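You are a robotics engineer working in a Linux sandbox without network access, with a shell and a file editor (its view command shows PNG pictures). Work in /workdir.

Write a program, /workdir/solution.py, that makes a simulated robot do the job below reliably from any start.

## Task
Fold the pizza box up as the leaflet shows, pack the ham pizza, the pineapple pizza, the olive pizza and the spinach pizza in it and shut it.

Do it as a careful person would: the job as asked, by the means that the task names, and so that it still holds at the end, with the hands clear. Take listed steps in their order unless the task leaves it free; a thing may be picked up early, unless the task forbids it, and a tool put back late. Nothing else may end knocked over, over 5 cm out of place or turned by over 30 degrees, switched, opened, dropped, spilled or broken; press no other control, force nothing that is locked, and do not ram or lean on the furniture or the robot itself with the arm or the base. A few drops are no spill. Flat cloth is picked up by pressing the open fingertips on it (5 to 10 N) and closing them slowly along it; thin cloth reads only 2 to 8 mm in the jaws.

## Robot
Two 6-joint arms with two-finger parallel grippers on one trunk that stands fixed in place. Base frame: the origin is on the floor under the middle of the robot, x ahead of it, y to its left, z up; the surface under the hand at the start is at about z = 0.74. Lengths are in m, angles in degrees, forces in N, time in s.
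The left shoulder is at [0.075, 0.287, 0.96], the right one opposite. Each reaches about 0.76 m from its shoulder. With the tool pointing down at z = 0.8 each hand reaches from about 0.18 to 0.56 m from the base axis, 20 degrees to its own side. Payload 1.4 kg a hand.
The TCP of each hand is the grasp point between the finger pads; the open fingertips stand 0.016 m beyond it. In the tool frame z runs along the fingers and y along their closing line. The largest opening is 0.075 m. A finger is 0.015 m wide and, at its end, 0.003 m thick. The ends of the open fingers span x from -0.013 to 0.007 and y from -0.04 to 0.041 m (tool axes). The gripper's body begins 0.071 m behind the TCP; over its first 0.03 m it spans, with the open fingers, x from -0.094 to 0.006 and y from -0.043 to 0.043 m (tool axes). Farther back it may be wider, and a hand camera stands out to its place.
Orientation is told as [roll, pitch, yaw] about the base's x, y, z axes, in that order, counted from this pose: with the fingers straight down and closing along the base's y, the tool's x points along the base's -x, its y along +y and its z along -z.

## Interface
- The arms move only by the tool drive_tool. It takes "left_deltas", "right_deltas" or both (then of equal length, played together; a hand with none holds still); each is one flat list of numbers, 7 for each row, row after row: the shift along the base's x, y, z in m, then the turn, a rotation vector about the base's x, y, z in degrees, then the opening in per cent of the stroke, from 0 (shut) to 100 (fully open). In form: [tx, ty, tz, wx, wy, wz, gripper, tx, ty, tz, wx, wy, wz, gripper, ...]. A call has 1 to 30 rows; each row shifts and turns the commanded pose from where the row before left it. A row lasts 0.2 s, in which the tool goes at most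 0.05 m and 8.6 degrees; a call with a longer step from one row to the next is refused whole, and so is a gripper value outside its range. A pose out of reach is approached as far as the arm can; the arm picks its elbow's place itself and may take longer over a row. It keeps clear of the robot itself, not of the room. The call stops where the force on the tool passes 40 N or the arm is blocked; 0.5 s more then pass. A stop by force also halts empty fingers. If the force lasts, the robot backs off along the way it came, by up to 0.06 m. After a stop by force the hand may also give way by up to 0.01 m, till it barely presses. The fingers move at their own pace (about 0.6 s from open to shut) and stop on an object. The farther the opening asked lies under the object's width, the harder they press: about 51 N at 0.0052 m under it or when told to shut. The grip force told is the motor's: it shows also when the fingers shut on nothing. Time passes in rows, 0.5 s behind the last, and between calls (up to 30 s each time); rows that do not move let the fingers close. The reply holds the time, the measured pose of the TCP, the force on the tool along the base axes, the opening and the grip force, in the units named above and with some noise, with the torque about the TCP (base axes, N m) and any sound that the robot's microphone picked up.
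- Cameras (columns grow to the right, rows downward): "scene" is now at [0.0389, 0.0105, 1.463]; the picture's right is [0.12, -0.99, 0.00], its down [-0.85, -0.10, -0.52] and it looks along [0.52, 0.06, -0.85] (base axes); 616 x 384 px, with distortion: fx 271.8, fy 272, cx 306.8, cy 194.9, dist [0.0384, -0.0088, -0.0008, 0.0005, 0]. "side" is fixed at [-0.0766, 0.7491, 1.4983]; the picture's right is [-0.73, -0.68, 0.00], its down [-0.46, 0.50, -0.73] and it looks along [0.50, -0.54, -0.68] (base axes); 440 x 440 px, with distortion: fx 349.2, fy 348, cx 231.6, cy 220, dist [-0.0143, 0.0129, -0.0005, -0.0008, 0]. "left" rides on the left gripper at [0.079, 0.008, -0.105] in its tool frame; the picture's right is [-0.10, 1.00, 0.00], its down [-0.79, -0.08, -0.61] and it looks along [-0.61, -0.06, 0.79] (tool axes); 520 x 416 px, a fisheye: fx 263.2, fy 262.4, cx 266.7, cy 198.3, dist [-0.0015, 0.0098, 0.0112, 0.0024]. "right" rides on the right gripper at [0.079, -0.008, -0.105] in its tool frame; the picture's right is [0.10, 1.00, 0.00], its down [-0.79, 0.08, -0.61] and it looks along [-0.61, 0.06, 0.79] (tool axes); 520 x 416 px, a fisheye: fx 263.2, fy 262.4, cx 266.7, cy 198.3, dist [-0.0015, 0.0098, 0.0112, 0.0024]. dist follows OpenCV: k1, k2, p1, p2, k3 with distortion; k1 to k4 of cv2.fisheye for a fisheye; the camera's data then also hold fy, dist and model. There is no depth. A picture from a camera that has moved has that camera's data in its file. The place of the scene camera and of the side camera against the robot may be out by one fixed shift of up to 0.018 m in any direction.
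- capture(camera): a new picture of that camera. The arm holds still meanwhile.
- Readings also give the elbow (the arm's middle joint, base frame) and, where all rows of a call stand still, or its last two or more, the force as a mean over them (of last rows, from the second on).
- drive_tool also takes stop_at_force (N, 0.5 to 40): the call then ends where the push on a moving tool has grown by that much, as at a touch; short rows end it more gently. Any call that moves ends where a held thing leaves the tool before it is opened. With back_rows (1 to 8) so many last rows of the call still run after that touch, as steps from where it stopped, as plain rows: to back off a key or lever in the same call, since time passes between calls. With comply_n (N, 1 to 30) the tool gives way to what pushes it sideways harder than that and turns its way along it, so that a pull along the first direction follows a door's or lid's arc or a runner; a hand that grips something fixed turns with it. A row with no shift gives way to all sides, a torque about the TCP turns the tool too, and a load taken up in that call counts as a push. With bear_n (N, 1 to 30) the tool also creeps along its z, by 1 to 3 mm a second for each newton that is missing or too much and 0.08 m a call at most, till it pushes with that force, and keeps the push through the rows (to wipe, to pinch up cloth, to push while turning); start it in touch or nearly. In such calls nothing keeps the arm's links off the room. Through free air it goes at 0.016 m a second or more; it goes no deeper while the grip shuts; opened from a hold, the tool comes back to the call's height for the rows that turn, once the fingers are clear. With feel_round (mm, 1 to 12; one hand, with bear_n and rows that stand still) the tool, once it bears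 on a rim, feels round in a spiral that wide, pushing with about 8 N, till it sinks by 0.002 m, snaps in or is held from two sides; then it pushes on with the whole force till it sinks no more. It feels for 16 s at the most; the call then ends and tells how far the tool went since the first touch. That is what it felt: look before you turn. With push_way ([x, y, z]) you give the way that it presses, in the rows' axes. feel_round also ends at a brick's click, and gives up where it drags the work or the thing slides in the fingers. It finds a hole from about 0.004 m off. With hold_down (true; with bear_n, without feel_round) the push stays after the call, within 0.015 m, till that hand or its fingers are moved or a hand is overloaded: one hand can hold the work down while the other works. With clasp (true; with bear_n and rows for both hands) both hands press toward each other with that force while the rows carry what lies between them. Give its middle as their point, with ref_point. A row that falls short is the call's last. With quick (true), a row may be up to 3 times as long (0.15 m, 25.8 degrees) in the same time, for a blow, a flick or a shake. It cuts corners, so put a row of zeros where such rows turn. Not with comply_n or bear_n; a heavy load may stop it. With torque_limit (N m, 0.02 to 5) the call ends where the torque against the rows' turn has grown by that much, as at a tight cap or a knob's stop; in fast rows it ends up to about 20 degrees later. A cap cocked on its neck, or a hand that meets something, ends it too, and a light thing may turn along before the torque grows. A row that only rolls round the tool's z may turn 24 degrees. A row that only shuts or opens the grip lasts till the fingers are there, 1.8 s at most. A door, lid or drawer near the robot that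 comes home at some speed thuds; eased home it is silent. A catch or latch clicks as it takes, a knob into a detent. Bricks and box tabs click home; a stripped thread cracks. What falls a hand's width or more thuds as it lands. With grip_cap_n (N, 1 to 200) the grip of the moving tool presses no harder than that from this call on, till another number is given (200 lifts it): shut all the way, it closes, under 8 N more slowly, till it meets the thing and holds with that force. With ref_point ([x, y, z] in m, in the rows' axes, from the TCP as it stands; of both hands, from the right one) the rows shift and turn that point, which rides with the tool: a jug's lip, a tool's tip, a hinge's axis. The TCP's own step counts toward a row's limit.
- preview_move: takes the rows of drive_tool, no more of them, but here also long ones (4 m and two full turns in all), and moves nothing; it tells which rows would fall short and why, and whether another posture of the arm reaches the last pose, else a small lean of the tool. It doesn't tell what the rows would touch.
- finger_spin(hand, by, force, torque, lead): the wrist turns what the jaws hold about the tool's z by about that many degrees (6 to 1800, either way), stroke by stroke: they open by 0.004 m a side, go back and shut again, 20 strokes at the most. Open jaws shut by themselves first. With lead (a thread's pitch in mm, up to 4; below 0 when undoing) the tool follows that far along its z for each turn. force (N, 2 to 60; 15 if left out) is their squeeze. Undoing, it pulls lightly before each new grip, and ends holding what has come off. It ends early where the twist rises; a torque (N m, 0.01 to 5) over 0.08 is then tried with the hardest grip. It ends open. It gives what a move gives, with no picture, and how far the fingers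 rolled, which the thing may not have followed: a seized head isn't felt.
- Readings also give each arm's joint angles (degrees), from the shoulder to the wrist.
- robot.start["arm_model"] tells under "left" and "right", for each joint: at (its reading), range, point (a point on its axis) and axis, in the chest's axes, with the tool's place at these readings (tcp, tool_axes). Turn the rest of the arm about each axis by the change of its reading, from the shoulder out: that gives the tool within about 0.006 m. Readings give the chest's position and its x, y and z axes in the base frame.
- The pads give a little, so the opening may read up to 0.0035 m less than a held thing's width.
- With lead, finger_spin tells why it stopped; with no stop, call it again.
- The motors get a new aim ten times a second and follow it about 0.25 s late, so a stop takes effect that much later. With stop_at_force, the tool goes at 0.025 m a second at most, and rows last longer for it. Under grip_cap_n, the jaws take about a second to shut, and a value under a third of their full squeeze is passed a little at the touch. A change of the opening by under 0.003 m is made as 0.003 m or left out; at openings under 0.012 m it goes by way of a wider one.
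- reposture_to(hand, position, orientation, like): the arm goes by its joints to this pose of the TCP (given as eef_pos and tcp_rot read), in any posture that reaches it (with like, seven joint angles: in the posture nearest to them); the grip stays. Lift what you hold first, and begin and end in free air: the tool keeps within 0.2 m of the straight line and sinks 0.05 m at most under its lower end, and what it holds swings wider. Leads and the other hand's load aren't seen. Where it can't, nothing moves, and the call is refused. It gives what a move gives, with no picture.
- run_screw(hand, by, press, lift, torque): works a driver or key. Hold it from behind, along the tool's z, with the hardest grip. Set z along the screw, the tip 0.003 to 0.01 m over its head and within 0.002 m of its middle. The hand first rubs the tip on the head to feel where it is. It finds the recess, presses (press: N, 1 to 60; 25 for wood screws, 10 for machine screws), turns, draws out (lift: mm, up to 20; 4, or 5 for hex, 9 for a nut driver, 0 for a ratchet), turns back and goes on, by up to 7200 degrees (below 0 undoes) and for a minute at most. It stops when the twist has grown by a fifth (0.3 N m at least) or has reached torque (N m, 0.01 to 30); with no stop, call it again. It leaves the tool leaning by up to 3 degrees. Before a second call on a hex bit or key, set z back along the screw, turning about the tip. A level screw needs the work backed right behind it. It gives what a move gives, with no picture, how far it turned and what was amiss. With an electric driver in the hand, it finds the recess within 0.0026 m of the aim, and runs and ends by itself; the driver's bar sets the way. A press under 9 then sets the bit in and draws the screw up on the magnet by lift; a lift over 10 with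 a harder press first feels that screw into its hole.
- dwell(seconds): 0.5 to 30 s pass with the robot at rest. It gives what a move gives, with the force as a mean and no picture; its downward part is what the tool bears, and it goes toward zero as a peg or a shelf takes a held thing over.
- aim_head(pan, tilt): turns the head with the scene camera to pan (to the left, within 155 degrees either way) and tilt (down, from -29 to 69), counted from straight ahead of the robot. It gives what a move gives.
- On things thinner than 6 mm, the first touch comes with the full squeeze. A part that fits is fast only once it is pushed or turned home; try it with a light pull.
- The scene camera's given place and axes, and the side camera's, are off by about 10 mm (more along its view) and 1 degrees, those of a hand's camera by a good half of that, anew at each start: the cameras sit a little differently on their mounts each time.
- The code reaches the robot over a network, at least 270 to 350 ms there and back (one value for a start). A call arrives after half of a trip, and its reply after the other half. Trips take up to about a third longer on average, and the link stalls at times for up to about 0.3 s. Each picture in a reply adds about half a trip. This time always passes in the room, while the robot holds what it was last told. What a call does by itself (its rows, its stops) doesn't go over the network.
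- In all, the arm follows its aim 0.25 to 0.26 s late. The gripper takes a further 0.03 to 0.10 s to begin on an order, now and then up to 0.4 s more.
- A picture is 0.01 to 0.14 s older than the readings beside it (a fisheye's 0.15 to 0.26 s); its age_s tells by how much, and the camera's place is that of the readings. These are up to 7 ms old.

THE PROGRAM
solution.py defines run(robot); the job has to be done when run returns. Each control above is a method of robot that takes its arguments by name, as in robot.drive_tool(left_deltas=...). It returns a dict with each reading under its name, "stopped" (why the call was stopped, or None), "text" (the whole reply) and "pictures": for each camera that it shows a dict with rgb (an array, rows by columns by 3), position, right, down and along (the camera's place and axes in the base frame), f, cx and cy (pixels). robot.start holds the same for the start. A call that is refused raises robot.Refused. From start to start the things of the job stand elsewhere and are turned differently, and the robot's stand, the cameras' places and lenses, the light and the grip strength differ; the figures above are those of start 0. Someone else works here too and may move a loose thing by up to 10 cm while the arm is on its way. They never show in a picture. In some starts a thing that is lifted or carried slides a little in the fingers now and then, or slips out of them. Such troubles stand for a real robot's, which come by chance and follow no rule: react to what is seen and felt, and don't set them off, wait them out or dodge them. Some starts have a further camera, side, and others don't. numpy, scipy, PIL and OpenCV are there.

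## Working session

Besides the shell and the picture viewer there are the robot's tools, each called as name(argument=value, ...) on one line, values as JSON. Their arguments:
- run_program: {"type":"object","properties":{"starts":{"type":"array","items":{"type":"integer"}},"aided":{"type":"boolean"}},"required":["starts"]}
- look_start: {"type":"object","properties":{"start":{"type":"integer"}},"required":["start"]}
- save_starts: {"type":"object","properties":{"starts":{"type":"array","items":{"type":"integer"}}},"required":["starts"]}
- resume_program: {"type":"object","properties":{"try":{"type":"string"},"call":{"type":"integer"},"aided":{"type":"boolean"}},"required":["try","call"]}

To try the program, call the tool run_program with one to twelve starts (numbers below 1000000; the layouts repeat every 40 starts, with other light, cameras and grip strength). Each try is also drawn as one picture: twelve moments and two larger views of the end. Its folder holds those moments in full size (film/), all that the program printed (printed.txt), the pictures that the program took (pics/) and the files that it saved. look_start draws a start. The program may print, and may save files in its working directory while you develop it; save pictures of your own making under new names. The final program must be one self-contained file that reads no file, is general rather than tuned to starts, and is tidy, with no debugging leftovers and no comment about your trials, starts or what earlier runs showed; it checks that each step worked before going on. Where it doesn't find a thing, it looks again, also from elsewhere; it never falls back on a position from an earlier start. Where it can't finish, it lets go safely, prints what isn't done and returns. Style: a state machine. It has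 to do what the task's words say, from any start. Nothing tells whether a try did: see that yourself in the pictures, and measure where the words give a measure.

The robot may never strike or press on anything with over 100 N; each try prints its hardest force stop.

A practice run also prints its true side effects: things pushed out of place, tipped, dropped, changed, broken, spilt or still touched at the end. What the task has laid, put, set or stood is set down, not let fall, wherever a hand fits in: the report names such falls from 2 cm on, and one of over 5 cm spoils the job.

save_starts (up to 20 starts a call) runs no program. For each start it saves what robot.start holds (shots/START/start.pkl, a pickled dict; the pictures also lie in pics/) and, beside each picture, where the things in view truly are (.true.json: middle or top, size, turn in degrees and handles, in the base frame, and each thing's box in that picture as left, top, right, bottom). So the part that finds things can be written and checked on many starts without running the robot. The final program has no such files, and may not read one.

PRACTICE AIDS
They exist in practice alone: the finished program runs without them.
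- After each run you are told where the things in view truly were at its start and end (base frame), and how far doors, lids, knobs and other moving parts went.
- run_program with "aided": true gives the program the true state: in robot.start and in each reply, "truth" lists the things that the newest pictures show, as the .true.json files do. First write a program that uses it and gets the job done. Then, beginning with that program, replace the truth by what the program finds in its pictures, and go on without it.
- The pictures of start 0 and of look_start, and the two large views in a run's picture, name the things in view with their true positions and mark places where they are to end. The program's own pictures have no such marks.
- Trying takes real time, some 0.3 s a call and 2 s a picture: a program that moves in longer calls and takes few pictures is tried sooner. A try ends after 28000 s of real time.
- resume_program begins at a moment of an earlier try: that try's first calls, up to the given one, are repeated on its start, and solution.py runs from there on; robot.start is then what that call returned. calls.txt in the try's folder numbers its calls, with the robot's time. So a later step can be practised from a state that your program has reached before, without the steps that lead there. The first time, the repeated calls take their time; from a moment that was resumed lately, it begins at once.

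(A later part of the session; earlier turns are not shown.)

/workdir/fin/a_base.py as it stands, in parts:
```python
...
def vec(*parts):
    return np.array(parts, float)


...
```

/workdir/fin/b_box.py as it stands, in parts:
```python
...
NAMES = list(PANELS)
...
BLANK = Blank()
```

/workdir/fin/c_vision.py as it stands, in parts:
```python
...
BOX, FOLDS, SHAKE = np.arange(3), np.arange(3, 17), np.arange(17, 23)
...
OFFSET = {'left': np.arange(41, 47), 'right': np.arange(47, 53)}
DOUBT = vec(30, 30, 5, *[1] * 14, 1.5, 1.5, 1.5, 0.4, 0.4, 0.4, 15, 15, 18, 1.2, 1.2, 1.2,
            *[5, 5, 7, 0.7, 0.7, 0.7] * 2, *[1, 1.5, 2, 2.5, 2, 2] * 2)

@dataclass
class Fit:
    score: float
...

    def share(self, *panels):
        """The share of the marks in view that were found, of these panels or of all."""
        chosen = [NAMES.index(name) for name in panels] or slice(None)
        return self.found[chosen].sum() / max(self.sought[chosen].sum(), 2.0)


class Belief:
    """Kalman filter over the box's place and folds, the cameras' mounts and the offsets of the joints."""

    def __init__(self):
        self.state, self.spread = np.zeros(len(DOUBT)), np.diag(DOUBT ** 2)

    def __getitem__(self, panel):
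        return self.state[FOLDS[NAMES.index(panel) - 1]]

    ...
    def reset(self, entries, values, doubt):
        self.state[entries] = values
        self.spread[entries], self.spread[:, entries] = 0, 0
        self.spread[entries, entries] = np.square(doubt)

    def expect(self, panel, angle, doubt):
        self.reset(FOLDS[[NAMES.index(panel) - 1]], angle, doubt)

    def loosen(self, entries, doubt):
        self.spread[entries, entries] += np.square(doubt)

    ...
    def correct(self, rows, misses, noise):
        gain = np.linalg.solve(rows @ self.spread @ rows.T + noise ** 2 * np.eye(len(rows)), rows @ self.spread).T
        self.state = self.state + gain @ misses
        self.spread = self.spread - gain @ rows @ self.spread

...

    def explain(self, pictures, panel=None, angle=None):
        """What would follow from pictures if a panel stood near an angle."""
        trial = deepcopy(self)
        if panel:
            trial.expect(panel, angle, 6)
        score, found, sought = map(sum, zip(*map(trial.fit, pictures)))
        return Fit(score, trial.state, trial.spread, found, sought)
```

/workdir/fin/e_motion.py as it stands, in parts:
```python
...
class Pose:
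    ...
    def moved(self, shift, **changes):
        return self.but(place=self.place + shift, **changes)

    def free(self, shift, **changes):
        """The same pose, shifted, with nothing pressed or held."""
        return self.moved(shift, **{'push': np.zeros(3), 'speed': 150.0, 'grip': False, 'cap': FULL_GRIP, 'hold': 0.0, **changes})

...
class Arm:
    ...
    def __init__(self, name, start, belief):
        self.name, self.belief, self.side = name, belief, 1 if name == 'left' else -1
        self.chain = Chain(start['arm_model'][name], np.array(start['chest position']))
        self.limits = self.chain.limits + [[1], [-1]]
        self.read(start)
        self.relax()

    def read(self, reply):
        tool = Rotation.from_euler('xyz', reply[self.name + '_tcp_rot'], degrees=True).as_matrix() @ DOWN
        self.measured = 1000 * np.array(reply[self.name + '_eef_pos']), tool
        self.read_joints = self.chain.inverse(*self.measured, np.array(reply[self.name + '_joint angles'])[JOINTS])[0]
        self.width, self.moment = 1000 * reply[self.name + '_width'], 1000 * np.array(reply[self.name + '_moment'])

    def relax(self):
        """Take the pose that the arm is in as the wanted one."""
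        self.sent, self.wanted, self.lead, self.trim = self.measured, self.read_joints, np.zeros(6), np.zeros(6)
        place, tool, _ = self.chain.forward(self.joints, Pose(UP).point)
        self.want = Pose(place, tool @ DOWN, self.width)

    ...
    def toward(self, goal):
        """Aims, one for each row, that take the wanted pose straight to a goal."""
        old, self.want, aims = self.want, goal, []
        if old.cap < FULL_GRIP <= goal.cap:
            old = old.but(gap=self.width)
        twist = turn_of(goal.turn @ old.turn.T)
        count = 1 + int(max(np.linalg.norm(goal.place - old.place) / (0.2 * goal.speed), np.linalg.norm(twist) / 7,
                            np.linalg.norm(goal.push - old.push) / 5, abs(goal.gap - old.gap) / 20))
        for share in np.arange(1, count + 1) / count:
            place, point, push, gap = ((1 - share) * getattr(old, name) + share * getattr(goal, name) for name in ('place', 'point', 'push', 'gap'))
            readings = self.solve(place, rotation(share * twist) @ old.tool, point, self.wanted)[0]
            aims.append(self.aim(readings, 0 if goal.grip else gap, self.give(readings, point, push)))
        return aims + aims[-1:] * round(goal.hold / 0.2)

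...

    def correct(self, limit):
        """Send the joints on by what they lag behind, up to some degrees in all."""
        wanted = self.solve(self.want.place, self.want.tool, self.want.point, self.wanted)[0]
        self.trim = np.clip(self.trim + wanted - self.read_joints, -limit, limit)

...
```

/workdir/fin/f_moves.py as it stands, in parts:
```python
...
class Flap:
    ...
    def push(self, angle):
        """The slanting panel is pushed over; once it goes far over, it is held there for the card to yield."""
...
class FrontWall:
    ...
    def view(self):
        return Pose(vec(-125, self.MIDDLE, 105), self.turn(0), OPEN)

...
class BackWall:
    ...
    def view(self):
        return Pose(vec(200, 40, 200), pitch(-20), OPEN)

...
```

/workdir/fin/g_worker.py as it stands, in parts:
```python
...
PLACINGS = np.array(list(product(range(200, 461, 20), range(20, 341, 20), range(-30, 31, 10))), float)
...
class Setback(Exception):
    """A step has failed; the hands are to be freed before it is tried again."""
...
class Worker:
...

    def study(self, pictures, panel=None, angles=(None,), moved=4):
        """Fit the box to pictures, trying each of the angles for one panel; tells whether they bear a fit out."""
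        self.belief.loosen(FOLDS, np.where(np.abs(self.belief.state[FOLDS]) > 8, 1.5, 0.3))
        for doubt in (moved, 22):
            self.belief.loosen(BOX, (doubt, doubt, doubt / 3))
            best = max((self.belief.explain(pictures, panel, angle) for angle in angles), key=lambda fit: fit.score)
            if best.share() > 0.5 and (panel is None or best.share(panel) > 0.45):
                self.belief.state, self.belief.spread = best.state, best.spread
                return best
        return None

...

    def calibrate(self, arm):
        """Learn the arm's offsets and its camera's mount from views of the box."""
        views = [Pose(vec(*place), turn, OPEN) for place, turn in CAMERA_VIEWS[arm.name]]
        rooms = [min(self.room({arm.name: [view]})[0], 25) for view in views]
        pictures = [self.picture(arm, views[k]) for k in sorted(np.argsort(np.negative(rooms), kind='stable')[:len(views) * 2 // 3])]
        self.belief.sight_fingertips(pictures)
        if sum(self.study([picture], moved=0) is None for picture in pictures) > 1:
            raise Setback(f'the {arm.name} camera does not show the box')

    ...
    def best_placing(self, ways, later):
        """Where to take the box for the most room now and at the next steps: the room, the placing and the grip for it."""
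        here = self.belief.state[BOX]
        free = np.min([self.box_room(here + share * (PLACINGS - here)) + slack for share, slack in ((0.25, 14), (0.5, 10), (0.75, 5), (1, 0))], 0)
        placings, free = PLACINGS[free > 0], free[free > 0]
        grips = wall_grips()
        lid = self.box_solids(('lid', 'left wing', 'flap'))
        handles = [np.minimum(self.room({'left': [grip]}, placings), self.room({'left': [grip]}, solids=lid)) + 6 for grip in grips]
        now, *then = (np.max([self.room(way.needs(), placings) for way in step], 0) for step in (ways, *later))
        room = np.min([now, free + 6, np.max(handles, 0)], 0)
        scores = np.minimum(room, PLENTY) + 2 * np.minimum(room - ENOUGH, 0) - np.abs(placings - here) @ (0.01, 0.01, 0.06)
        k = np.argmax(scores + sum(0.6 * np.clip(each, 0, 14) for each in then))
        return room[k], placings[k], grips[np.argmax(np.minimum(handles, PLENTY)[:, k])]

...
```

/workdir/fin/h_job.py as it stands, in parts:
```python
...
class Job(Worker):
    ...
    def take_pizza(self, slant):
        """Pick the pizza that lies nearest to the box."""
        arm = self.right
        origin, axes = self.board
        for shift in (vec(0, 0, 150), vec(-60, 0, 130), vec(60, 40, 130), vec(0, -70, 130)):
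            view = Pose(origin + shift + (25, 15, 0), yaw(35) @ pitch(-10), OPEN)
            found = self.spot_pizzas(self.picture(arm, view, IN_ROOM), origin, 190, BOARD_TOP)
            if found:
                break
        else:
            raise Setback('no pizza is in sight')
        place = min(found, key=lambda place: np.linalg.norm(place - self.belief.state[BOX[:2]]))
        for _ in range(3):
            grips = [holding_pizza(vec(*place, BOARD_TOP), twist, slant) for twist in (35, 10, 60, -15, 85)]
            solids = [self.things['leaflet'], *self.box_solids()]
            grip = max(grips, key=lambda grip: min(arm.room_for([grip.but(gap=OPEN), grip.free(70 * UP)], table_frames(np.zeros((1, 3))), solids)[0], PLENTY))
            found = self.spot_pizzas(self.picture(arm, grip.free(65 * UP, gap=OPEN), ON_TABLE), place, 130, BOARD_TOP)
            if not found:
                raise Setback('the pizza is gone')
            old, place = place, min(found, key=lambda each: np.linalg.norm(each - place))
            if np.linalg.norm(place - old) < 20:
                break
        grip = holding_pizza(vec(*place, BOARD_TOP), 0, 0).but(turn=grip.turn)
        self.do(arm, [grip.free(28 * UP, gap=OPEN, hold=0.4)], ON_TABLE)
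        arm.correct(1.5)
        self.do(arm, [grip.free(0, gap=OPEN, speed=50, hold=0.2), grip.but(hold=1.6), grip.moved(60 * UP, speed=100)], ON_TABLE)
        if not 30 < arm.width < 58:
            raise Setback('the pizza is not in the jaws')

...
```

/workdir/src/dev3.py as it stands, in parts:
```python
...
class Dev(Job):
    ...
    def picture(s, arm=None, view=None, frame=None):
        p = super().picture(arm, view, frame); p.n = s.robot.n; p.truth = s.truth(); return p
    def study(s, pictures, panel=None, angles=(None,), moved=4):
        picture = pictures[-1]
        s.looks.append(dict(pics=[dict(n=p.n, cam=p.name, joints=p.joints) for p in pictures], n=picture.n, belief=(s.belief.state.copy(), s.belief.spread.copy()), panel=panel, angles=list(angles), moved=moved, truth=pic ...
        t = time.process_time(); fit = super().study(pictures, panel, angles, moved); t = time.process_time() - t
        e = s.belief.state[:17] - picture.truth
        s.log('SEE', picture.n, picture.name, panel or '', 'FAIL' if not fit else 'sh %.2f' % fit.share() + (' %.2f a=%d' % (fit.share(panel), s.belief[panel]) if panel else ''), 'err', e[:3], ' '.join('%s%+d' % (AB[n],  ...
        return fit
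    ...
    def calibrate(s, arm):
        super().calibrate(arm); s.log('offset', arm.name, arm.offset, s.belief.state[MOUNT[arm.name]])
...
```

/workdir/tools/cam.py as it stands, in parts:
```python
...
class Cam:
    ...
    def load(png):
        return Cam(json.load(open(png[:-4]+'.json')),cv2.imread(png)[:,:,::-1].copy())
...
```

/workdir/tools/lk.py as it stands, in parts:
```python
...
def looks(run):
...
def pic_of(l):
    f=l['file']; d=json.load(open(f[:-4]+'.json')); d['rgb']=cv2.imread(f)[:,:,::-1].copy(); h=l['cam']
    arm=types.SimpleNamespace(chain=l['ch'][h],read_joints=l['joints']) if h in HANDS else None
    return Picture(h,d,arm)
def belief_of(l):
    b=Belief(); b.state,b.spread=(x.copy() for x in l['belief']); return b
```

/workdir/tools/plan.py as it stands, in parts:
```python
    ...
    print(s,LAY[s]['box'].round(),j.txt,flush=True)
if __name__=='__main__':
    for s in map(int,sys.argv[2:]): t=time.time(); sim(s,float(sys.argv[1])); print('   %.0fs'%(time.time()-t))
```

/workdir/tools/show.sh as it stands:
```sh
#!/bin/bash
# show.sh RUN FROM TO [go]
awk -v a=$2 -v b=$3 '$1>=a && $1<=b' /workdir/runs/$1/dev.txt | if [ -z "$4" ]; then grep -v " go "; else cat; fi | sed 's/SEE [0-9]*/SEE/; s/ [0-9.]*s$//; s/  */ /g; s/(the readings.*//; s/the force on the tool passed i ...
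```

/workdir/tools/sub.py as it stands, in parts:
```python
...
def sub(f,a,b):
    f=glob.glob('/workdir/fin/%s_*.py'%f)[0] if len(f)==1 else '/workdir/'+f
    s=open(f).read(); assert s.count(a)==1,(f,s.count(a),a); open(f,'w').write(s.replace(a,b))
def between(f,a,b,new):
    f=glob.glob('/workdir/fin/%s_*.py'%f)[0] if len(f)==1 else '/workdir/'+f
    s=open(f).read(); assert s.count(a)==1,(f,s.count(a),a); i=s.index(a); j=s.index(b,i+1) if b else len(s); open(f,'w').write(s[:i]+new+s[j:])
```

```bash
cd /workdir && tools/show.sh 070_start0 529 725 | grep -v "SEE left sh"
```

```text
529 CHECKPOINT LID_EDGES
529 CARRY [200. 80. 10.] [35. 94. 28.]
534 do L[42 98 24] e[0 3 -4] F[0 1 -2] w40/0 | 
535 do L[42 99 28] e[1 0 0] F[3 -3 -1] w3/12 | 408 11 11 
536 do L[39 96 33] e[8 -2 5] F[-5 2 3] w3/21 | 206 76 11 fw=57 bw=-2
537 do L[43 93 98] e[12 -6 5] F[-1 -1 3] w27/0 | fw=52
540 ARRANGE Flap left wing 1 room 44
546 SEE left left wing sh 0.91 0.87 a=2 err [6.9 1.7 0.8] fw+33 wt+7 iw+22
548 do L[229 78 22] e[-2 2 -1] F[-1 1 -4] w75/0 | 
549 do L[229 77 9] e[-2 1 1] F[0 0 -2] w75/0 | 
550 do L[230 98 3] e[-1 2 4] F[0 0 -7] w67/0 | 
551 do L[228 98 2] e[-2 2 0] F[-1 -2 -16] w67/0 | 
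551 LEVEL 2.4 0.76
552 do L[228 92 4] e[-3 17 1] F[-1 -6 -20] w38/9 | lw=35
553 do L[242 81 85] e[9 -1 5] F[1 0 1] w74/0 | 203 73 10 bw=0 lw=16
559 SEE left left wing sh 0.89 0.89 a=17 err [7. 2.5 0.8] fw+33 wt+7 iw+22
561 do L[231 72 33] e[0 3 -1] F[-1 -1 -3] w74/0 | 
562 do L[231 72 8] e[-1 3 0] F[-1 -2 -2] w74/0 | 
563 do L[231 67 2] e[1 3 -1] F[-1 -3 -12] w74/0 | 
564 do L[230 64 3] e[0 0 0] F[2 -8 -25] w58/11 | lw=51
565 do L[230 67 3] e[0 3 0] F[4 -9 -25] w47/9 | lw=75
567 do L[229 92 11] e[-2 13 8] F[-1 -7 -27] w26/18 | 200 69 7 lw=73
568 do L[238 83 81] e[7 -2 1] F[1 1 2] w73/0 | 199 67 6 lw=40
574 SEE left left wing sh 0.86 0.80 a=22 err [8.5 0.9 1.2] fw+33 wt+7 iw+22 lw-18
576 do L[232 74 35] e[0 5 -2] F[-1 0 -2] w73/0 | 
577 do L[230 71 9] e[-2 2 1] F[-1 0 -2] w73/0 | 
578 do L[230 66 2] e[-1 1 -1] F[0 -4 -12] w73/0 | 
579 do L[229 63 3] e[-2 -2 0] F[2 -8 -24] w49/0 | lw=77
580 do L[230 61 3] e[-2 -3 0] F[3 -8 -25] w35/0 | lw=108
582 do L[230 62 4] e[-1 -2 1] F[1 -5 -23] w9/28 | lw=158
583 do L[239 59 84] e[7 -6 4] F[1 2 2] w73/0 | lw=94
589 SEE left left wing sh 0.91 1.00 a=94 err [7.3 0.1 1. ] fw+33 wt+7 iw+22
590 CHECKPOINT LID_EDGES
590 CARRY [200. 100. 10.] [35. 94. 28.]
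595 do L[37 97 26] e[-2 4 -2] F[1 1 -3] w40/0 | 
596 do L[44 96 29] e[4 -1 1] F[2 -3 0] w3/12 | 201 62 7 
597 do L[43 98 30] e[7 -8 2] F[-2 5 0] w3/22 | 201 88 10 
598 do L[48 96 96] e[12 -10 3] F[2 2 3] w26/0 | 
601 ARRANGE Flap right wing 0 room 15
607 SEE left right wing sh 0.91 0.92 a=5 err [4.7 2.2 0.9] rfe+4 fw+33 wt+7 iw+22 rw+5
609 do L[238 -65 26] e[4 2 1] F[-1 1 -1] w75/0 | 
610 do L[231 -62 5] e[-3 5 -3] F[-2 0 -3] w75/0 | 
611 do L[233 -88 3] e[-1 0 4] F[-7 5 -7] w67/1 | 
612 do L[234 -85 0] e[-1 3 -2] F[3 -1 -19] w67/1 | 
612 LEVEL 2.4 0.64
613 do L[231 -63 -1] e[-3 3 -4] F[-2 6 -20] w51/8 | rw=43
614 do L[238 -70 77] e[5 -4 -3] F[9 -8 1] w73/0 | rw=17
620 SEE left right wing sh 0.92 1.00 a=21 err [5.1 3.4 0.9] rfe+4 fw+33 wt+7 iw+22 rw+4
622 do L[239 -60 37] e[4 -1 1] F[-2 0 -2] w73/0 | 
623 do L[231 -55 6] e[-4 3 -2] F[2 -3 -2] w73/0 | 
624 do L[234 -53 2] e[-1 0 -1] F[-4 7 -18] w73/0 | 
625 do L[231 -50 -1] e[-3 4 -4] F[-2 8 -20] w60/7 | rw=54
626 do L[232 -73 -1] e[-2 -3 -4] F[2 7 -19] w39/8 | 198 91 13 rw=64
628 do L[230 -82 1] e[-4 -5 -2] F[2 7 -27] w28/17 | 196 93 14 rw=74
629 do L[237 -79 72] e[3 -2 -8] F[3 -4 1] w73/0 | rw=40
635 SEE left right wing sh 0.87 0.76 a=11 err [6.2 1.7 1.1] rfe+4 fw+33 wt+7 iw+22 rw-28
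637 do L[239 -61 29] e[3 0 -1] F[0 2 -2] w73/0 | 
638 do L[236 -60 9] e[0 0 1] F[1 -2 -2] w73/0 | 
639 do L[236 -58 2] e[0 -3 -1] F[-2 6 -17] w73/0 | 
640 do L[233 -55 -1] e[-3 1 -4] F[-2 7 -19] w47/0 | rw=70
641 do L[232 -54 -2] e[-4 1 -5] F[-2 8 -19] w34/0 | rw=102
643 do L[232 -59 0] e[-4 -4 -3] F[2 4 -23] w7/24 | rw=147
644 do L[240 -59 75] e[6 -4 -5] F[-1 0 3] w73/0 | rw=91
650 SEE left right wing sh 0.91 0.93 a=88 err [5.5 2.1 1.4] rfe+4 fw+33 wt+7 iw+22
651 CHECKPOINT LID_EDGES
651 ARRANGE Flap flap 2 room 35
657 SEE left flap sh 0.85 0.96 a=3 err [3.9 3.6 1. ] rfe+11 fw+30 wt+9 iw+25
659 do L[295 8 24] e[4 0 -1] F[-1 1 -2] w73/0 | 
660 do L[291 9 10] e[0 1 2] F[-1 0 -3] w73/0 | 
661 do L[312 9 3] e[0 1 3] F[-2 1 -4] w67/0 | 
662 do L[310 8 1] e[-2 0 -1] F[-8 3 -14] w67/0 | 
662 LEVEL 2.4 0.57
663 do L[289 8 2] e[-2 2 -1] F[-5 1 -14] w50/7 | flap=42
664 do L[301 4 79] e[7 -4 -1] F[3 -1 2] w73/0 | flap=16
670 SEE left flap sh 0.88 1.00 a=11 err [3.2 2.5 1.1] rfe+12 fw+32 wt+9 iw+25 flap-5
672 do L[287 8 28] e[3 1 -2] F[-1 1 -2] w73/0 | 
673 do L[286 7 11] e[2 0 3] F[0 0 -2] w73/0 | 
674 do L[284 8 2] e[3 1 -1] F[-5 0 -12] w73/0 | 194 92 14 
675 do L[284 7 2] e[-1 2 -1] F[-7 1 -13] w55/7 | 189 92 14 flap=46
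676 do L[305 9 2] e[3 2 -1] F[-9 1 -11] w35/14 | 173 87 14 lbe=95 flap=50
678 do L[304 9 3] e[2 3 0] F[-5 -1 -19] w32/18 | flap=61
679 do L[292 0 80] e[3 -2 0] F[2 -1 4] w74/0 | 186 90 15 rw=88 flap=34
685 SEE left flap sh 0.87 0.90 a=30 err [3.6 1.3 0.3] rfe+15 fw+33 wt+8 iw+28 flap-3
687 do L[285 4 42] e[3 2 -1] F[-1 0 -2] w74/0 | 
688 do L[284 3 10] e[1 2 2] F[-1 -1 -4] w74/0 | 
689 do L[282 3 2] e[4 1 -1] F[-6 0 -12] w73/0 | 
690 do L[281 4 2] e[3 2 -1] F[-6 1 -14] w49/2 | flap=68
691 do L[281 6 1] e[3 3 -2] F[-8 0 -13] w35/0 | flap=99
693 do L[290 7 7] e[11 3 4] F[-3 -2 -17] w3/23 | 186 88 15 flap=136
694 do L[285 0 76] e[7 -5 -4] F[1 0 2] w74/0 | rw=84 flap=76
700 SEE left flap sh 0.87 0.98 a=75 err [3.4 2.3 0. ] rfe+14 fw+34 wt+9 iw+28
700 == LID_EDGES 1533s [187 87 15] lfe=88 fw=52 wt=29 iw=87 lw=94 rw=84 flap=76
701 CHECKPOINT BACK_WALL
701 CARRY [320. 80. 10.] [45. 94. 28.]
706 do L[50 96 25] e[2 2 -3] F[1 1 -2] w39/0 | lbe=91
707 do L[49 95 31] e[1 0 3] F[-2 -1 1] w7/0 | 188 86 15 lbe=89
708 do L[51 101 33] e[-3 -4 5] F[7 -3 -1] w3/22 | 313 68 10 ls=89 fw=52
709 do L[60 101 95] e[6 -4 2] F[1 1 2] w27/0 | 
712 ARRANGE BackWall 0 room 21
715 SEE left back wall FAIL err [3.7 1.5 0.4] rfe+18 fw+33 wt+10 iw+30
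718 SEE left back wall FAIL err [3.7 1.5 0.4] rfe+18 fw+33 wt+10 iw+30
718 SETBACK
722 SEE scene FAIL err [ -30.5 -283. -7. ] rfe+18 fw+33 wt+10 iw+30
723 CHECKPOINT BACK_WALL
```

```bash
cd /workdir; cat tools/lk.py tools/t13.py tools/sub.py; ls runs | tail -22 | tr '\n' ' '; tools/show.sh 070_start2 1 2000 | grep -n "==\|SETBACK\|SKIP\|!!" | cut -c1-130
```

```text
import sys; sys.path.insert(0,'/workdir/tools')
from vis import *
np.set_printoptions(precision=1,suppress=True,linewidth=200)
def looks(run):
    st,L=pickle.load(open(f'/workdir/runs/{run}/looks.pkl','rb'))
    ch={h:Chain(st['arm_model'][h],np.array(st['chest position'])) for h in HANDS}
    files=[f for f in sorted(glob.glob(f'/workdir/runs/{run}/pics/*.png')) if not os.path.basename(f).startswith('000')]
    caps=[int(l.split()[0]) for l in open(f'/workdir/runs/{run}/calls.txt') if 'capture' in l]
    F=dict(zip(caps[::-1],files[::-1]))
    for l in L:
        l['run']=run
        for p in l['pics']: p['file']=F.get(p['n']); p['ch']=ch
    return L
def pic_of(l):
    f=l['file']; d=json.load(open(f[:-4]+'.json')); d['rgb']=cv2.imread(f)[:,:,::-1].copy(); h=l['cam']
    arm=types.SimpleNamespace(chain=l['ch'][h],read_joints=l['joints']) if h in HANDS else None
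    return Picture(h,d,arm)
def belief_of(l):
    b=Belief(); b.state,b.spread=(x.copy() for x in l['belief']); return b
from lk import *
ims=[];lab=[]
for run,n in eval(sys.argv[1]):
    l=[x for x in looks(run) if x['n']==n][0]; P=[pic_of(p) for p in l['pics']]; k=NAMES.index(l['panel']); tr=l['truth'][2+k]; print(run,n,l['panel'],tr)
    b=belief_of(l); b.loosen(FOLDS,np.where(np.abs(b.state[FOLDS])>8,1.5,0.3)); b.loosen(BOX,(4,4,1.3))
    print(' '.join('%d:%d/%.0f/%.1f/%.1f'%(a,f.state[2+k],f.score,f.found[k],f.sought[k]) for a in l['angles']+[tr] for f in [b.explain(P,l['panel'],a)]))
    b.expect(l['panel'],tr,0.5)
    for p in P:
        b.fit(p); ims.append(draw(b,p,b.state,1.15)[:400]); lab.append('%s %d'%(run,n))
mont(ims,'tmp/a.png',int(sys.argv[2]),labels=lab)
import glob
def sub(f,a,b):
    f=glob.glob('/workdir/fin/%s_*.py'%f)[0] if len(f)==1 else '/workdir/'+f
    s=open(f).read(); assert s.count(a)==1,(f,s.count(a),a); open(f,'w').write(s.replace(a,b))
def between(f,a,b,new):
    f=glob.glob('/workdir/fin/%s_*.py'%f)[0] if len(f)==1 else '/workdir/'+f
    s=open(f).read(); assert s.count(a)==1,(f,s.count(a),a); i=s.index(a); j=s.index(b,i+1) if b else len(s); open(f,'w').write(s[:i]+new+s[j:])
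064_start29 064_start33 064_start38 064_start4 064_start7 065_start2 066_start0 067_start0 067_start18 067_start26 067_start4 068_start18 068_start26 068_start4 068_start8 069_start4 070_start0 070_start18 070_start2 070_start26 070_start33 070_start7 9:23 == SURVEY 41s [351 68 4] 
70:136 !! stopped in row 3 (left hand):  40 N 
71:136 SETBACK
82:155 !! stopped in row 2 (left hand):  40 N 
83:155 SETBACK
85:157 SKIP SIDES
100:182 == SECOND_HAND 356s [314 80 0] ls=86 rs=46 lfe=-7 lbe=-8
136:277 SETBACK
161:334 SETBACK
164:338 SKIP EARS
227:449 == INNER_WALL 941s [455 65 6] rs=37 wt=3 iw=87
250:475 !! stopped in row 4 (left hand): the held thing left the tool; the commanded pose is now the measured one
260:488 SETBACK
292:532 SETBACK
294:534 SKIP FRONT_WALL
338:611 !! left hand out of reach, approached as far as the arm can: row 6 (row 6: joint 4 at its end (1 is at the should
339:611 SETBACK
341:613 !! left hand out of reach, approached as far as the arm can: row 3 (row 3: joint 4 at its end (1 is at the should
361:648 !! stopped in row 5 (left hand): the arm was blocked (hand on something outside); the commanded pose is now the m
362:648 SETBACK
364:650 SKIP LID_EDGES
376:668 SETBACK
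382:679 SETBACK
383:680 SKIP BACK_WALL
411:728 SETBACK
434:767 == PACK 1581s [343 86 -3] lfe=-9 fw=5 iw=82 lw=88
444:781 !! left hand out of reach, approached as far as the arm can: row 14 (row 14: joint 4 at its end (1 is at the shou
445:781 SETBACK
452:795 !! stopped in row 7 (left hand): the arm was blocked (hand on something outside); the commanded pose is now the m
453:795 SETBACK
454:796 !! stopped in row 6 (left hand):  40 N 
```

```bash
cd /workdir && cat > tools/t14.py <<'EOF'
from lk import *
from multiprocessing import Pool
runs=['068_start18','068_start26','068_start4','068_start8','069_start4']+['070_start%d'%s for s in (0,2,7,18,26,33)]
def job(run):
    out=[]
    for l in looks(run):
        if not l['panel'] or any(p['file'] is None for p in l['pics']) or l['panel']=='lid': continue
        P=[pic_of(p) for p in l['pics']]; k=NAMES.index(l['panel']); tr=l['truth']
        b=belief_of(l)
        if np.abs(b.state[:2]-tr[:2]).max()>30: continue
        wrong=np.abs(b.state[3:17]-tr[3:])>6; b.state[3:17][wrong]=tr[3:][wrong]
        b.loosen(FOLDS,np.where(np.abs(b.state[FOLDS])>8,1.5,0.3)); b.loosen(BOX,(4,4,1.3))
        lo=-18 if 'ear' in l['panel'] else -2
        F=[(a,f.state[2+k],f.score,f.found[k],f.sought[k],f.found.sum(),f.sought.sum()) for a in range(lo,106,8) for f in [b.explain(P,l['panel'],a)]]
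        out.append(dict(run=run,n=l['n'],panel=l['panel'],true=tr[2+k],F=np.array(F)))
    return out
if __name__=='__main__':
    with Pool(2) as p: R=sum(p.map(job,runs,1),[])
    pickle.dump(R,open('/workdir/tmp/t14.pkl','wb')); print(len(R))
EOF
time OMP_NUM_THREADS=1 OPENBLAS_NUM_THREADS=1 python3 tools/t14.py
```

```text
Still running in the background as job /tmp/bash_jobs.1000/1fa19e0c5aae (pid 9713).
```

```bash
cd /workdir && for r in 068_start4 068_start8 068_start18 068_start26 070_start0 070_start2 070_start7 070_start18 070_start26 070_start33; do echo $r; grep " do L" runs/$r/dev.txt | grep -E "[lr]s=1[2-7][0-9]" | cut -c1-110; done
```

```text
068_start4
67 do L[-18 75 9] e[-1 9 6] F[1 -4 -23] w3/21 |  ls=136 lfe=-3 lbe=-3
83 do L[-17 64 12] e[0 11 9] F[1 -6 -23] w3/27 |  ls=146 lfe=-23 lbe=-23
140 do L[-19 -86 -4] e[-1 0 -7] F[-2 5 -23] w3/19 |  rs=127
156 do L[-18 -65 7] e[-3 -12 4] F[-1 4 -24] w3/25 |  rs=145 rfe=-20 rbe=-20
068_start8
86 do L[-28 78 11] e[-3 7 8] F[0 -7 -23] w3/20 |  ls=138 lfe=-6 lbe=-6
112 do L[-6 54 3] e[-1 -5 0] F[3 -8 -23] w37/0 |  ls=120
114 do L[-6 70 13] e[-1 11 10] F[4 -9 -24] w3/29 |  ls=146 lfe=-22 lbe=-22
171 do L[-4 -69 4] e[-1 -8 1] F[0 4 -24] w3/24 | 396 74 -2 rs=137 rfe=-4 rbe=-4
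187 do L[-7 -61 6] e[-2 -12 3] F[1 7 -23] w3/29 | 398 78 -2 rs=144 rfe=-19 rbe=-19
068_start18
67 do L[-28 70 11] e[-5 5 8] F[2 -5 -24] w3/26 |  ls=137 lfe=-5 lbe=-5
83 do L[-27 61 12] e[-4 11 9] F[0 -4 -24] w3/26 |  ls=146 lfe=-24 lbe=-24
140 do L[-4 -83 0] e[-1 -9 -3] F[-1 6 -23] w3/20 |  rs=135
157 do L[-5 -63 8] e[-2 -10 5] F[0 8 -22] w3/28 |  rs=147 rfe=-25 rbe=-26
068_start26
67 do L[-19 76 8] e[1 6 5] F[2 -5 -23] w3/21 | 380 198 -16 ls=137 lfe=-4 lbe=-5
81 do L[-22 49 1] e[-2 -5 -2] F[4 -6 -24] w37/0 |  ls=120
83 do L[-21 64 12] e[-2 10 9] F[2 -5 -23] w3/28 |  ls=146 lfe=-23 lbe=-23
134 do L[-20 -70 11] e[0 -8 8] F[2 5 -23] w3/26 |  rs=138 rfe=-6 rbe=-6
150 do L[-20 -62 12] e[0 -12 9] F[2 6 -22] w3/27 |  rs=146 rfe=-24 rbe=-24
070_start0
63 do L[-6 72 11] e[2 8 8] F[1 -6 -25] w4/17 |  ls=140 lfe=-9 lbe=-9
76 do L[-7 48 3] e[1 -5 0] F[4 -8 -25] w39/0 |  ls=120
78 do L[-7 65 15] e[1 11 12] F[2 -8 -24] w3/28 | 373 140 -2 ls=146 lfe=-24 lbe=-25
136 do L[17 -73 9] e[-1 -9 6] F[2 5 -22] w3/22 |  rs=137 rfe=-4 rbe=-4
151 do L[17 -65 10] e[-1 -13 7] F[1 6 -22] w3/27 |  rs=145 rfe=-21 rbe=-22
070_start2
63 do L[-27 74 10] e[-1 12 7] F[0 -4 -22] w3/22 |  ls=137 lfe=-4 lbe=-4
76 do L[-25 49 2] e[2 -2 -1] F[3 -9 -22] w37/0 |  ls=120
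78 do L[-24 63 14] e[3 13 11] F[1 -6 -21] w3/28 |  ls=145 lfe=-22 lbe=-22
070_start7
63 do L[-8 84 3] e[1 8 0] F[3 -7 -20] w3/20 |  ls=134
78 do L[-8 64 13] e[-1 9 10] F[2 -5 -24] w3/27 |  ls=146 lfe=-24 lbe=-24
125 do L[18 -75 11] e[1 -12 8] F[1 4 -22] w3/20 |  rs=138 rfe=-5 rbe=-5
140 do L[20 -51 1] e[3 -2 -2] F[0 5 -22] w11/21 |  rs=162 rfe=-79 rbe=-79
070_start18
63 do L[-27 75 7] e[-3 9 4] F[3 -7 -24] w3/20 |  ls=136 lfe=-3 lbe=-3
78 do L[-28 47 2] e[-4 -3 -1] F[2 -5 -22] w11/22 |  ls=162 lfe=-79 lbe=-79
125 do L[-6 -82 1] e[-2 -8 -2] F[-1 7 -21] w3/19 | 401 97 -4 rs=135
141 do L[-7 -63 9] e[-3 -10 6] F[0 6 -22] w3/29 |  rs=147 rfe=-25 rbe=-26
070_start26
63 do L[-19 79 6] e[-1 8 3] F[4 -6 -22] w3/20 |  ls=136 lfe=-2 lbe=-2
78 do L[-20 64 12] e[-1 10 9] F[3 -5 -23] w3/25 |  ls=146 lfe=-23 lbe=-23
125 do L[-20 -74 9] e[-1 -12 6] F[3 6 -22] w2/30 | 382 197 -16 rs=136 rfe=-4 rbe=-4
138 do L[-20 -46 1] e[-2 3 -2] F[4 6 -24] w39/0 |  rs=120
140 do L[-21 -61 12] e[-2 -12 9] F[1 6 -21] w3/27 |  rs=147 rfe=-25 rbe=-26
070_start33
68 do L[2 78 8] e[-2 10 5] F[1 -5 -23] w3/20 |  ls=137 lfe=-4 lbe=-4
83 do L[2 62 13] e[-1 11 10] F[2 -5 -24] w3/27 |  ls=148 lfe=-28 lbe=-28
145 do L[3 -72 10] e[-4 -11 7] F[-1 7 -22] w3/20 |  rs=141 rfe=-11 rbe=-11
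158 do L[0 -47 2] e[-6 4 -1] F[-1 4 -25] w38/0 |  rs=122
160 do L[4 -62 13] e[-1 -10 10] F[0 6 -20] w3/26 |  rs=148 rfe=-28 rbe=-28
173 do L[1 -48 2] e[-5 3 -1] F[-1 5 -26] w39/0 |  rs=120
175 do L[5 -60 12] e[-1 -8 9] F[-2 6 -22] w4/26 |  rs=150 rfe=-36 rbe=-36
190 do L[7 -61 12] e[0 -9 9] F[-2 6 -19] w4/26 |  rs=150 rfe=-35 rbe=-35
203 do L[-1 -48 2] e[-7 3 -1] F[0 4 -26] w38/0 |  rs=120
205 do L[3 -48 2] e[-3 3 -1] F[0 1 -24] w12/22 |  rs=162 rfe=-79 rbe=-79
```

```bash
cd /workdir && cat > tools/t15.py <<'EOF'
import pickle,numpy as np,sys
R=pickle.load(open('/workdir/tmp/t14.pkl','rb')); print(len(R))
def ev(key,show=False):
    bad=[]
    for r in R:
        F=r['F']; k=np.argmax(key(F)); e=F[k,1]-r['true']
        if abs(e)>7 and -20<r['true']<108: bad.append((r,k))
    if show:
        for r,k in bad:
            F=r['F']; j=np.argmin(np.abs(F[:,1]-r['true']))
            f=lambda i:'%d s%.0f p%.1f/%.1f all%.2f'%(F[i,1],F[i,2],F[i,3],F[i,4],F[i,5]/F[i,6])
            print(r['run'][:3],r['run'][9:],r['n'],r['panel'],'true %d'%r['true'],'| got',f(k),'| near',f(j))
    return len(bad)
if __name__=='__main__':
  for a in (0,1,2,3,5,8): print('miss',a,[ev(lambda F:F[:,2]-a*(F[:,6]-F[:,5])+b*F[:,3]/np.maximum(F[:,4],2)) for b in (0,10,20,40,80,200)])
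  for a in (1,2,3,5,8): print('pmiss',a,[ev(lambda F:F[:,2]-a*(F[:,4]-F[:,3])+b*F[:,3]/np.maximum(F[:,4],2)) for b in (0,10,20,40,80,200)])
EOF
python3 tools/t15.py
```

```text
294
miss 0 [24, 14, 14, 12, 13, 13]
miss 1 [15, 15, 14, 14, 12, 13]
miss 2 [15, 15, 14, 14, 13, 13]
miss 3 [15, 15, 14, 13, 13, 12]
miss 5 [14, 14, 13, 13, 13, 12]
miss 8 [16, 15, 14, 13, 13, 13]
pmiss 1 [13, 12, 12, 12, 12, 13]
pmiss 2 [12, 12, 12, 12, 12, 13]
pmiss 3 [12, 12, 12, 11, 13, 13]
pmiss 5 [11, 11, 12, 12, 13, 13]
pmiss 8 [12, 12, 12, 12, 13, 13]
```

```bash
cd /workdir && cat > tools/t16.py <<'EOF'
from t15 import *
key=lambda F:F[:,2]-3*(F[:,4]-F[:,3])+30*F[:,3]/np.maximum(F[:,4],2)
ev(key,True)
import collections
D=collections.defaultdict(list)
for r in R:
    F=r['F']; k=np.argmax(key(F)); e=F[k,1]-r['true']
    if abs(e)<=7: D[r['panel'].replace('left ','').replace('right ','')].append((e,F[k,3]/max(F[k,4],2),F[k,5]/F[k,6]))
    elif r['true']<=-20: print('neg',r['panel'],r['true'],F[k,1].round(),(F[k,3]/max(F[k,4],2)).round(2),(F[k,5]/F[k,6]).round(2))
for p,v in D.items():
    v=np.array(v); print(p,len(v),'err %.1f+-%.1f'%(v[:,0].mean(),v[:,0].std()),'pshare',np.percentile(v[:,1],[0,5,50]).round(2),'all',np.percentile(v[:,2],[0,5,50]).round(2))
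EOF
cd tools && python3 t16.py
```

```text
294
070 0 234 left back ear true -9 | got 0 s78 p9.5/10.3 all0.94 | near -9 s80 p8.2/10.5 all0.92
070 0 336 left front ear true 58 | got 67 s50 p10.4/11.0 all0.87 | near 54 s47 p9.9/11.1 all0.86
070 2 132 right side true 46 | got 85 s-6 p10.4/16.2 all0.58 | near 43 s-13 p6.3/21.0 all0.53
070 2 231 right back ear true -1 | got 70 s-57 p9.3/13.5 all0.42 | near -1 s-51 p5.0/11.0 all0.44
070 2 394 inner wall true 28 | got 19 s113 p26.8/29.8 all0.91 | near 27 s107 p26.0/29.9 all0.91
070 7 578 right wing true 36 | got 81 s18 p14.1/22.5 all0.80 | near 34 s-36 p2.0/25.0 all0.34
070 7 628 flap true 26 | got 61 s-31 p14.0/25.8 all0.59 | near 20 s-38 p12.8/27.0 all0.55
070 7 643 flap true 27 | got 19 s-26 p13.4/27.0 all0.57 | near 33 s-45 p5.7/27.6 all0.50
070 7 658 flap true 27 | got 6 s-35 p12.2/25.0 all0.54 | near 27 s-44 p4.8/25.8 all0.52
070 7 694 flap true 29 | got 5 s51 p23.1/27.9 all0.79 | near 30 s43 p23.1/27.9 all0.78
070 7 712 flap true 30 | got 17 s41 p24.3/28.0 all0.79 | near 33 s35 p22.2/27.9 all0.77
neg right back ear -44.9 1.0 0.51 0.89
neg right front ear -44.2 -4.0 0.61 0.8
neg right front ear -83.3 -7.0 0.63 0.81
neg left back ear -44.7 -1.0 0.67 0.94
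neg left back ear -83.5 5.0 0.67 0.8
neg right back ear -45.0 -4.0 0.69 0.89
neg right back ear -45.2 0.0 0.67 0.86
neg right back ear -45.2 -4.0 0.67 0.87
side 104 err -0.7+-1.4 pshare [0.73 0.92 1.  ] all [0.8  0.86 0.93]
back ear 45 err 0.1+-1.5 pshare [0.55 0.72 0.93] all [0.45 0.64 0.88]
front ear 27 err 0.4+-1.1 pshare [0.83 0.86 0.94] all [0.83 0.83 0.9 ]
inner wall 36 err -1.1+-2.7 pshare [0.8  0.84 0.97] all [0.86 0.88 0.92]
wing 43 err 1.0+-2.5 pshare [0.87 0.89 0.98] all [0.87 0.89 0.93]
flap 10 err -0.6+-3.0 pshare [0.9  0.91 0.95] all [0.8  0.81 0.87]
back wall 10 err -1.1+-0.9 pshare [0.   0.   0.22] all [0.89 0.91 0.97]
```

```bash
cd /workdir && python3 - <<'EOF'
import json,glob,collections
C=collections.Counter()
for s in range(40):
    names=set()
    for f in glob.glob(f'shots/{s}/pics/*.true.json'):
        d=json.load(open(f)); d=d if isinstance(d,list) else d.get('things',d)
        names|={t['name'] for t in d}
    C[tuple(sorted(n for n in names if not n.startswith('pizza box')))]+=1
for k,v in C.items(): print(v,k)
EOF
tools/show.sh 070_start2 681 770 go | cut -c1-100 | head -64
```

```text
3 ('ham pizza', 'napkin', 'olive pizza', 'pineapple pizza', 'small beech board', 'spinach pizza')
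26 ('ham pizza', 'olive pizza', 'pineapple pizza', 'small beech board', 'spinach pizza')
8 ('ham pizza', 'olive pizza', 'pineapple pizza', 'spinach pizza')
3 ('ham pizza', 'napkin', 'olive pizza', 'pineapple pizza', 'spinach pizza')
681 CHECKPOINT PACK
681 ARRANGE Slot 0 room 88
682 go R[35 36 109] e[-1 0 0] F[6 9 2] w75/0 | 
684 SEE right sh 0.96 err [2.6 8. 2.9] 
685 go R[139 -239 149] e[0 -1 -1] F[-8 -3 -1] w75/0 | 
688 go R[58 -223 80] e[-3 0 -1] F[-7 -2 1] w75/0 | 
691 do R[57 -223 41] e[-3 -1 -3] F[0 2 -3] w75/0 | 
692 do R[61 -222 16] e[0 0 0] F[0 0 -3] w75/0 | 
693 do R[62 -221 17] e[2 1 1] F[2 2 -3] w44/4 | 
694 do R[69 -218 80] e[8 4 4] F[0 0 4] w44/4 | 
695 go R[35 49 77] e[-2 3 0] F[7 11 1] w44/3 | 
696 do R[34 48 60] e[-3 2 1] F[-1 0 -2] w44/4 | 
697 do R[37 47 13] e[1 1 7] F[1 -1 -5] w44/3 | 
698 do R[39 44 104] e[2 -2 -5] F[1 -1 4] w75/0 | 
700 SEE right sh 0.97 err [4.2 8.6 2.8] 
701 CHECKPOINT PACK
701 ARRANGE Slot 0 room 30
702 go R[139 -239 149] e[0 -1 -1] F[-6 -2 0] w75/0 | 
705 go R[146 -205 77] e[-3 -2 -4] F[-8 -2 2] w75/0 | 
708 do R[148 -203 39] e[-2 0 -5] F[-1 -1 -2] w75/0 | 
709 do R[150 -203 19] e[0 1 3] F[1 -1 -2] w75/0 | 
710 do R[152 -203 19] e[1 0 3] F[2 2 -3] w45/2 | 
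711 do R[157 -202 79] e[6 2 3] F[0 1 5] w42/5 | 
712 go R[-34 45 78] e[-4 2 1] F[4 10 0] w42/5 | 
713 do R[-33 44 57] e[-3 1 -2] F[1 1 -3] w42/6 | 
714 do R[-30 43 16] e[0 -1 10] F[1 -1 -7] w42/6 | 
715 do R[-27 44 109] e[3 1 0] F[1 1 4] w75/0 | 
717 SEE right sh 0.95 err [4.2 8.3 2.9] 
718 CHECKPOINT PACK
718 ARRANGE Slot 0 room 71
719 go R[141 -241 146] e[2 -3 -4] F[1 0 4] w75/0 | 
722 go R[170 -290 79] e[0 0 -2] F[-8 -2 0] w75/0 | 
725 do R[166 -292 40] e[-3 0 -4] F[1 0 -2] w75/0 | 
726 do R[169 -292 19] e[1 1 3] F[0 0 -4] w75/0 | 
727 do R[168 -292 16] e[0 1 0] F[0 1 -2] w0/21 | 
728 do R[173 -291 80] e[4 2 4] F[1 -1 4] w0/20 | 
728 SETBACK
729 do R[173 -299 183] e[14 3 19] F[1 0 3] w0/20 | 
730 go R[-68 -552 256] e[6 -1 16] F[-5 2 -3] w75/0 | 
733 SEE scene sh 0.93 err [-6.8 9.8 2.8] rs-3
734 CHECKPOINT PACK
734 ARRANGE Slot 0 room 71
735 go R[129 -239 151] e[-8 3 1] F[8 4 1] w75/0 | 
738 go R[100 -235 81] e[-9 -1 0] F[-8 -2 0] w75/0 | 
741 do R[97 -235 42] e[-11 -1 -2] F[-2 1 -3] w75/0 | 
742 do R[107 -232 18] e[0 3 2] F[0 0 -3] w75/0 | 
743 do R[108 -231 17] e[0 3 1] F[0 -1 -3] w44/3 | 
744 do R[112 -230 81] e[5 5 5] F[0 1 4] w44/3 | 
745 go R[19 -22 76] e[-12 3 -1] F[4 6 0] w44/3 | 
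746 do R[18 -24 56] e[-13 1 -3] F[1 1 -2] w44/3 | 
747 do R[32 -24 12] e[2 1 6] F[1 -1 -4] w44/2 | 
748 do R[35 -23 111] e[4 2 2] F[0 0 4] w75/0 | 
750 SEE right sh 0.91 err [-0.5 8.2 2.9] 
751 CHECKPOINT PACK
751 ARRANGE Slot 0 room 23
752 go R[128 -240 140] e[-9 2 -10] F[3 1 4] w75/0 | 
755 go R[74 -307 83] e[-9 4 2] F[-6 -2 1] w75/0 | 
758 do R[66 -311 43] e[-12 1 -1] F[0 -1 -3] w75/0 | 
759 do R[79 -312 16] e[1 -1 0] F[-1 0 -4] w75/0 | 
760 do R[79 -312 15] e[1 0 -1] F[-2 0 -3] w42/6 | 
761 do R[86 -310 82] e[8 2 6] F[0 0 4] w42/6 | 
762 go R[-40 -26 76] e[-9 3 -1] F[3 7 1] w42/6 | 
763 do R[-41 -31 57] e[-10 -1 -2] F[0 -1 -2] w42/6 | 
764 do R[-31 -30 11] e[0 0 5] F[1 -1 -6] w42/6 | 
```

```bash
cd /workdir && cp -r fin tmp/fin_070 && python3 - <<'EOF'
import sys; sys.path.insert(0,'tools')
from sub import *
# ---- vision
between('c',"    def share(self, *panels):","class Belief:",'''    def tally(self, panel):
        """The marks found and sought on a panel and on those that hang on it."""
        carried = BLANK.carries[:, NAMES.index(panel)]
        return self.found[carried].sum(), self.sought[carried].sum()

    def share(self, panel='floor'):
        found, sought = self.tally(panel)
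        return found / max(sought, 2.0)

    def merit(self, panel):
        found, sought = self.tally(panel)
        return self.score - 3 * (sought - found) + 30 * self.share(panel)


''')
sub('c',"DOUBT = vec(","ANY_ANGLE = range(-18, 105, 8)\nDOUBT = vec(")
between('c',"    def explain(self",None,'''    def explain(self, pictures, guesses):
        """What would follow from pictures if some panels stood near certain angles."""
        trial = deepcopy(self)
        for panel, angle in guesses.items():
            trial.loosen(FOLDS[BLANK.carries[1:, NAMES.index(panel)]], 5)
            trial.expect(panel, angle, 5)
        score, found, sought = map(sum, zip(*map(trial.fit, pictures)))
        return Fit(score, trial.state, trial.spread, found, sought)

    def interpret(self, pictures, panel, angles):
        """The best fit among some angles for a panel; another panel that is not seen in its place is sought too."""
        def best(panel, angles, known):
            return max((self.explain(pictures, {**known, panel: angle}) for angle in angles), key=lambda fit: fit.merit(panel))

        fit = best(panel, angles, {}) if panel else self.explain(pictures, {})
        excess = {name: np.dot(fit.tally(name), (-2, 1)) for name in NAMES[1:]}
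        stray = max(excess, key=excess.get)
        if stray != panel and excess[stray] > 2.5 and fit.share() > 0.5:
            other = best(stray, ANY_ANGLE, {panel: fit.state[fold_of(panel)]} if panel else {})
            if other.share(stray) > 0.8 and other.share() > fit.share():
                return other
        return fit
''')
sub('c',"@dataclass\nclass Fit:","def fold_of(panel):\n    return FOLDS[NAMES.index(panel) - 1]\n\n\n@dataclass\nclass Fit:")
sub('c',"return self.state[FOLDS[NAMES.index(panel) - 1]]","return self.state[fold_of(panel)]")
sub('c',"self.reset(FOLDS[[NAMES.index(panel) - 1]], angle, doubt)","self.reset([fold_of(panel)], angle, doubt)")
# ---- motion
sub('e',"        self.read(start)\n        self.relax()","        self.read(start)\n        self.sent = self.measured\n        self.relax()")
sub('e',"self.sent, self.wanted, self.lead, self.trim = self.measured, self.read_joints, np.zeros(6), np.zeros(6)","self.wanted, self.lead, self.trim = self.read_joints, np.zeros(6), np.zeros(6)")
sub('e',"np.linalg.norm(twist) / 7,\n","np.linalg.norm(twist) / (4 if goal.push.any() else 7),\n")
sub('e','''    def correct(self, limit):
        """Send the joints on by what they lag behind, up to some degrees in all."""
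''','''    def correct(self, limit=1.5):
        """Send the joints on by what they lag behind, up to some degrees in all."""
''')
# ---- worker
between('g',"    def study(self","    def calibrate(self",'''    def study(self, pictures, panel=None, angles=(), moved=4):
        """Fit the box to pictures, trying each of the angles for one panel; tells whether they bear a fit out."""
        self.belief.loosen(FOLDS, np.where(np.abs(self.belief.state[FOLDS]) > 8, 1.5, 0.3))
        for doubt in (moved, 22):
            self.belief.loosen(BOX, (doubt, doubt, doubt / 3))
            fit = self.belief.interpret(pictures, panel, angles)
            if min(fit.share(), fit.share(panel or 'floor')) > 0.7:
                self.belief.state, self.belief.spread = fit.state, fit.spread
                return fit
        return None

    def look(self, arm, views, panel=None, angles=ANY_ANGLE, moved=4):
        """Find the box anew and measure a panel's angle, from other places if the first don't show it."""
        for shift, angles in ((0, angles), (vec(20, -15 * arm.side, 35), ANY_ANGLE)):
            if self.study([self.picture(arm, view.moved(shift)) for view in views], panel, angles, moved):
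                return
        raise Setback(f'the {panel or "box"} is not where it should be')

''')
sub('g',"placings, free = PLACINGS[free > 0], free[free > 0]","chosen = free >= min(np.percentile(free, 98), 0)\n        placings, free = PLACINGS[chosen], free[chosen]")
sub('g',"        arm.correct(1.5)\n","        arm.correct()\n")
EOF
grep -n "out of reach" runs/070_start*/dev.txt | cut -c1-200 | head; grep -h "out of reach" runs/070_start*/printed.txt | cut -c1-330 | head -8
```

```text
runs/070_start2/dev.txt:492:611 !! left hand out of reach, approached as far as the arm can: row 6 (row 6: joint 4 at its end (1 is at the should
runs/070_start2/dev.txt:495:613 !! left hand out of reach, approached as far as the arm can: row 3 (row 3: joint 4 at its end (1 is at the should
runs/070_start2/dev.txt:637:781 !! left hand out of reach, approached as far as the arm can: row 14 (row 14: joint 4 at its end (1 is at the shou
runs/070_start26/dev.txt:628:770 !! left hand out of reach, approached as far as the arm can: row 6 (row 6: joint 4 at its end (1 is at the should
runs/070_start26/dev.txt:629:771 !! left hand out of reach, approached as far as the arm can: row 5 (row 5: joint 4 at its end (1 is at the should
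runs/070_start33/dev.txt:436:520 !! left hand out of reach, approached as far as the arm can: row 3 (row 3: the arm would meet the robot's body; s
runs/070_start33/dev.txt:438:521 !! left hand out of reach, approached as far as the arm can: row 5 (row 5: the arm would meet the robot's body; s
runs/070_start33/dev.txt:439:522 !! left hand out of reach, approached as far as the arm can: row 5 (row 5: the arm would meet the robot's body; s
runs/070_start33/dev.txt:440:523 !! left hand out of reach, approached as far as the arm can: row 4 (row 4: the arm would meet the robot's body; s
runs/070_start33/dev.txt:444:528 !! left hand out of reach, approached as far as the arm can: row 1 (row 1: the arm would meet the robot's body; s
Setback in folding up the wings and the flap of the lid: left hand out of reach, approached as far as the arm can: row 6 (row 6: joint 4 at its end (1 is at the shoulder); short by 0.012 m and 0.0 degrees)
Setback in shutting the lid: left hand out of reach, approached as far as the arm can: row 14 (row 14: joint 4 at its end (1 is at the shoulder); short by 0.015 m and 6.0 degrees)
Setback in folding up the wings and the flap of the lid: left hand out of reach, approached as far as the arm can: row 3 (row 3: the arm would meet the robot's body; short by 0.027 m and 0.0 degrees)
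Setback in folding up the wings and the flap of the lid: left hand out of reach, approached as far as the arm can: row 1 (row 1: the arm would meet the robot's body; short by 0.032 m and 0.0 degrees)
Setback in raising the back wall: left hand out of reach, approached as far as the arm can: row 1 (row 1: the arm would meet the robot's body; short by 0.038 m and 1.0 degrees)
Setback in folding the ears in: right hand out of reach, approached as far as the arm can: row 10 (row 10: the arm would meet the robot's body; short by 0.004 m and 0.0 degrees)
```

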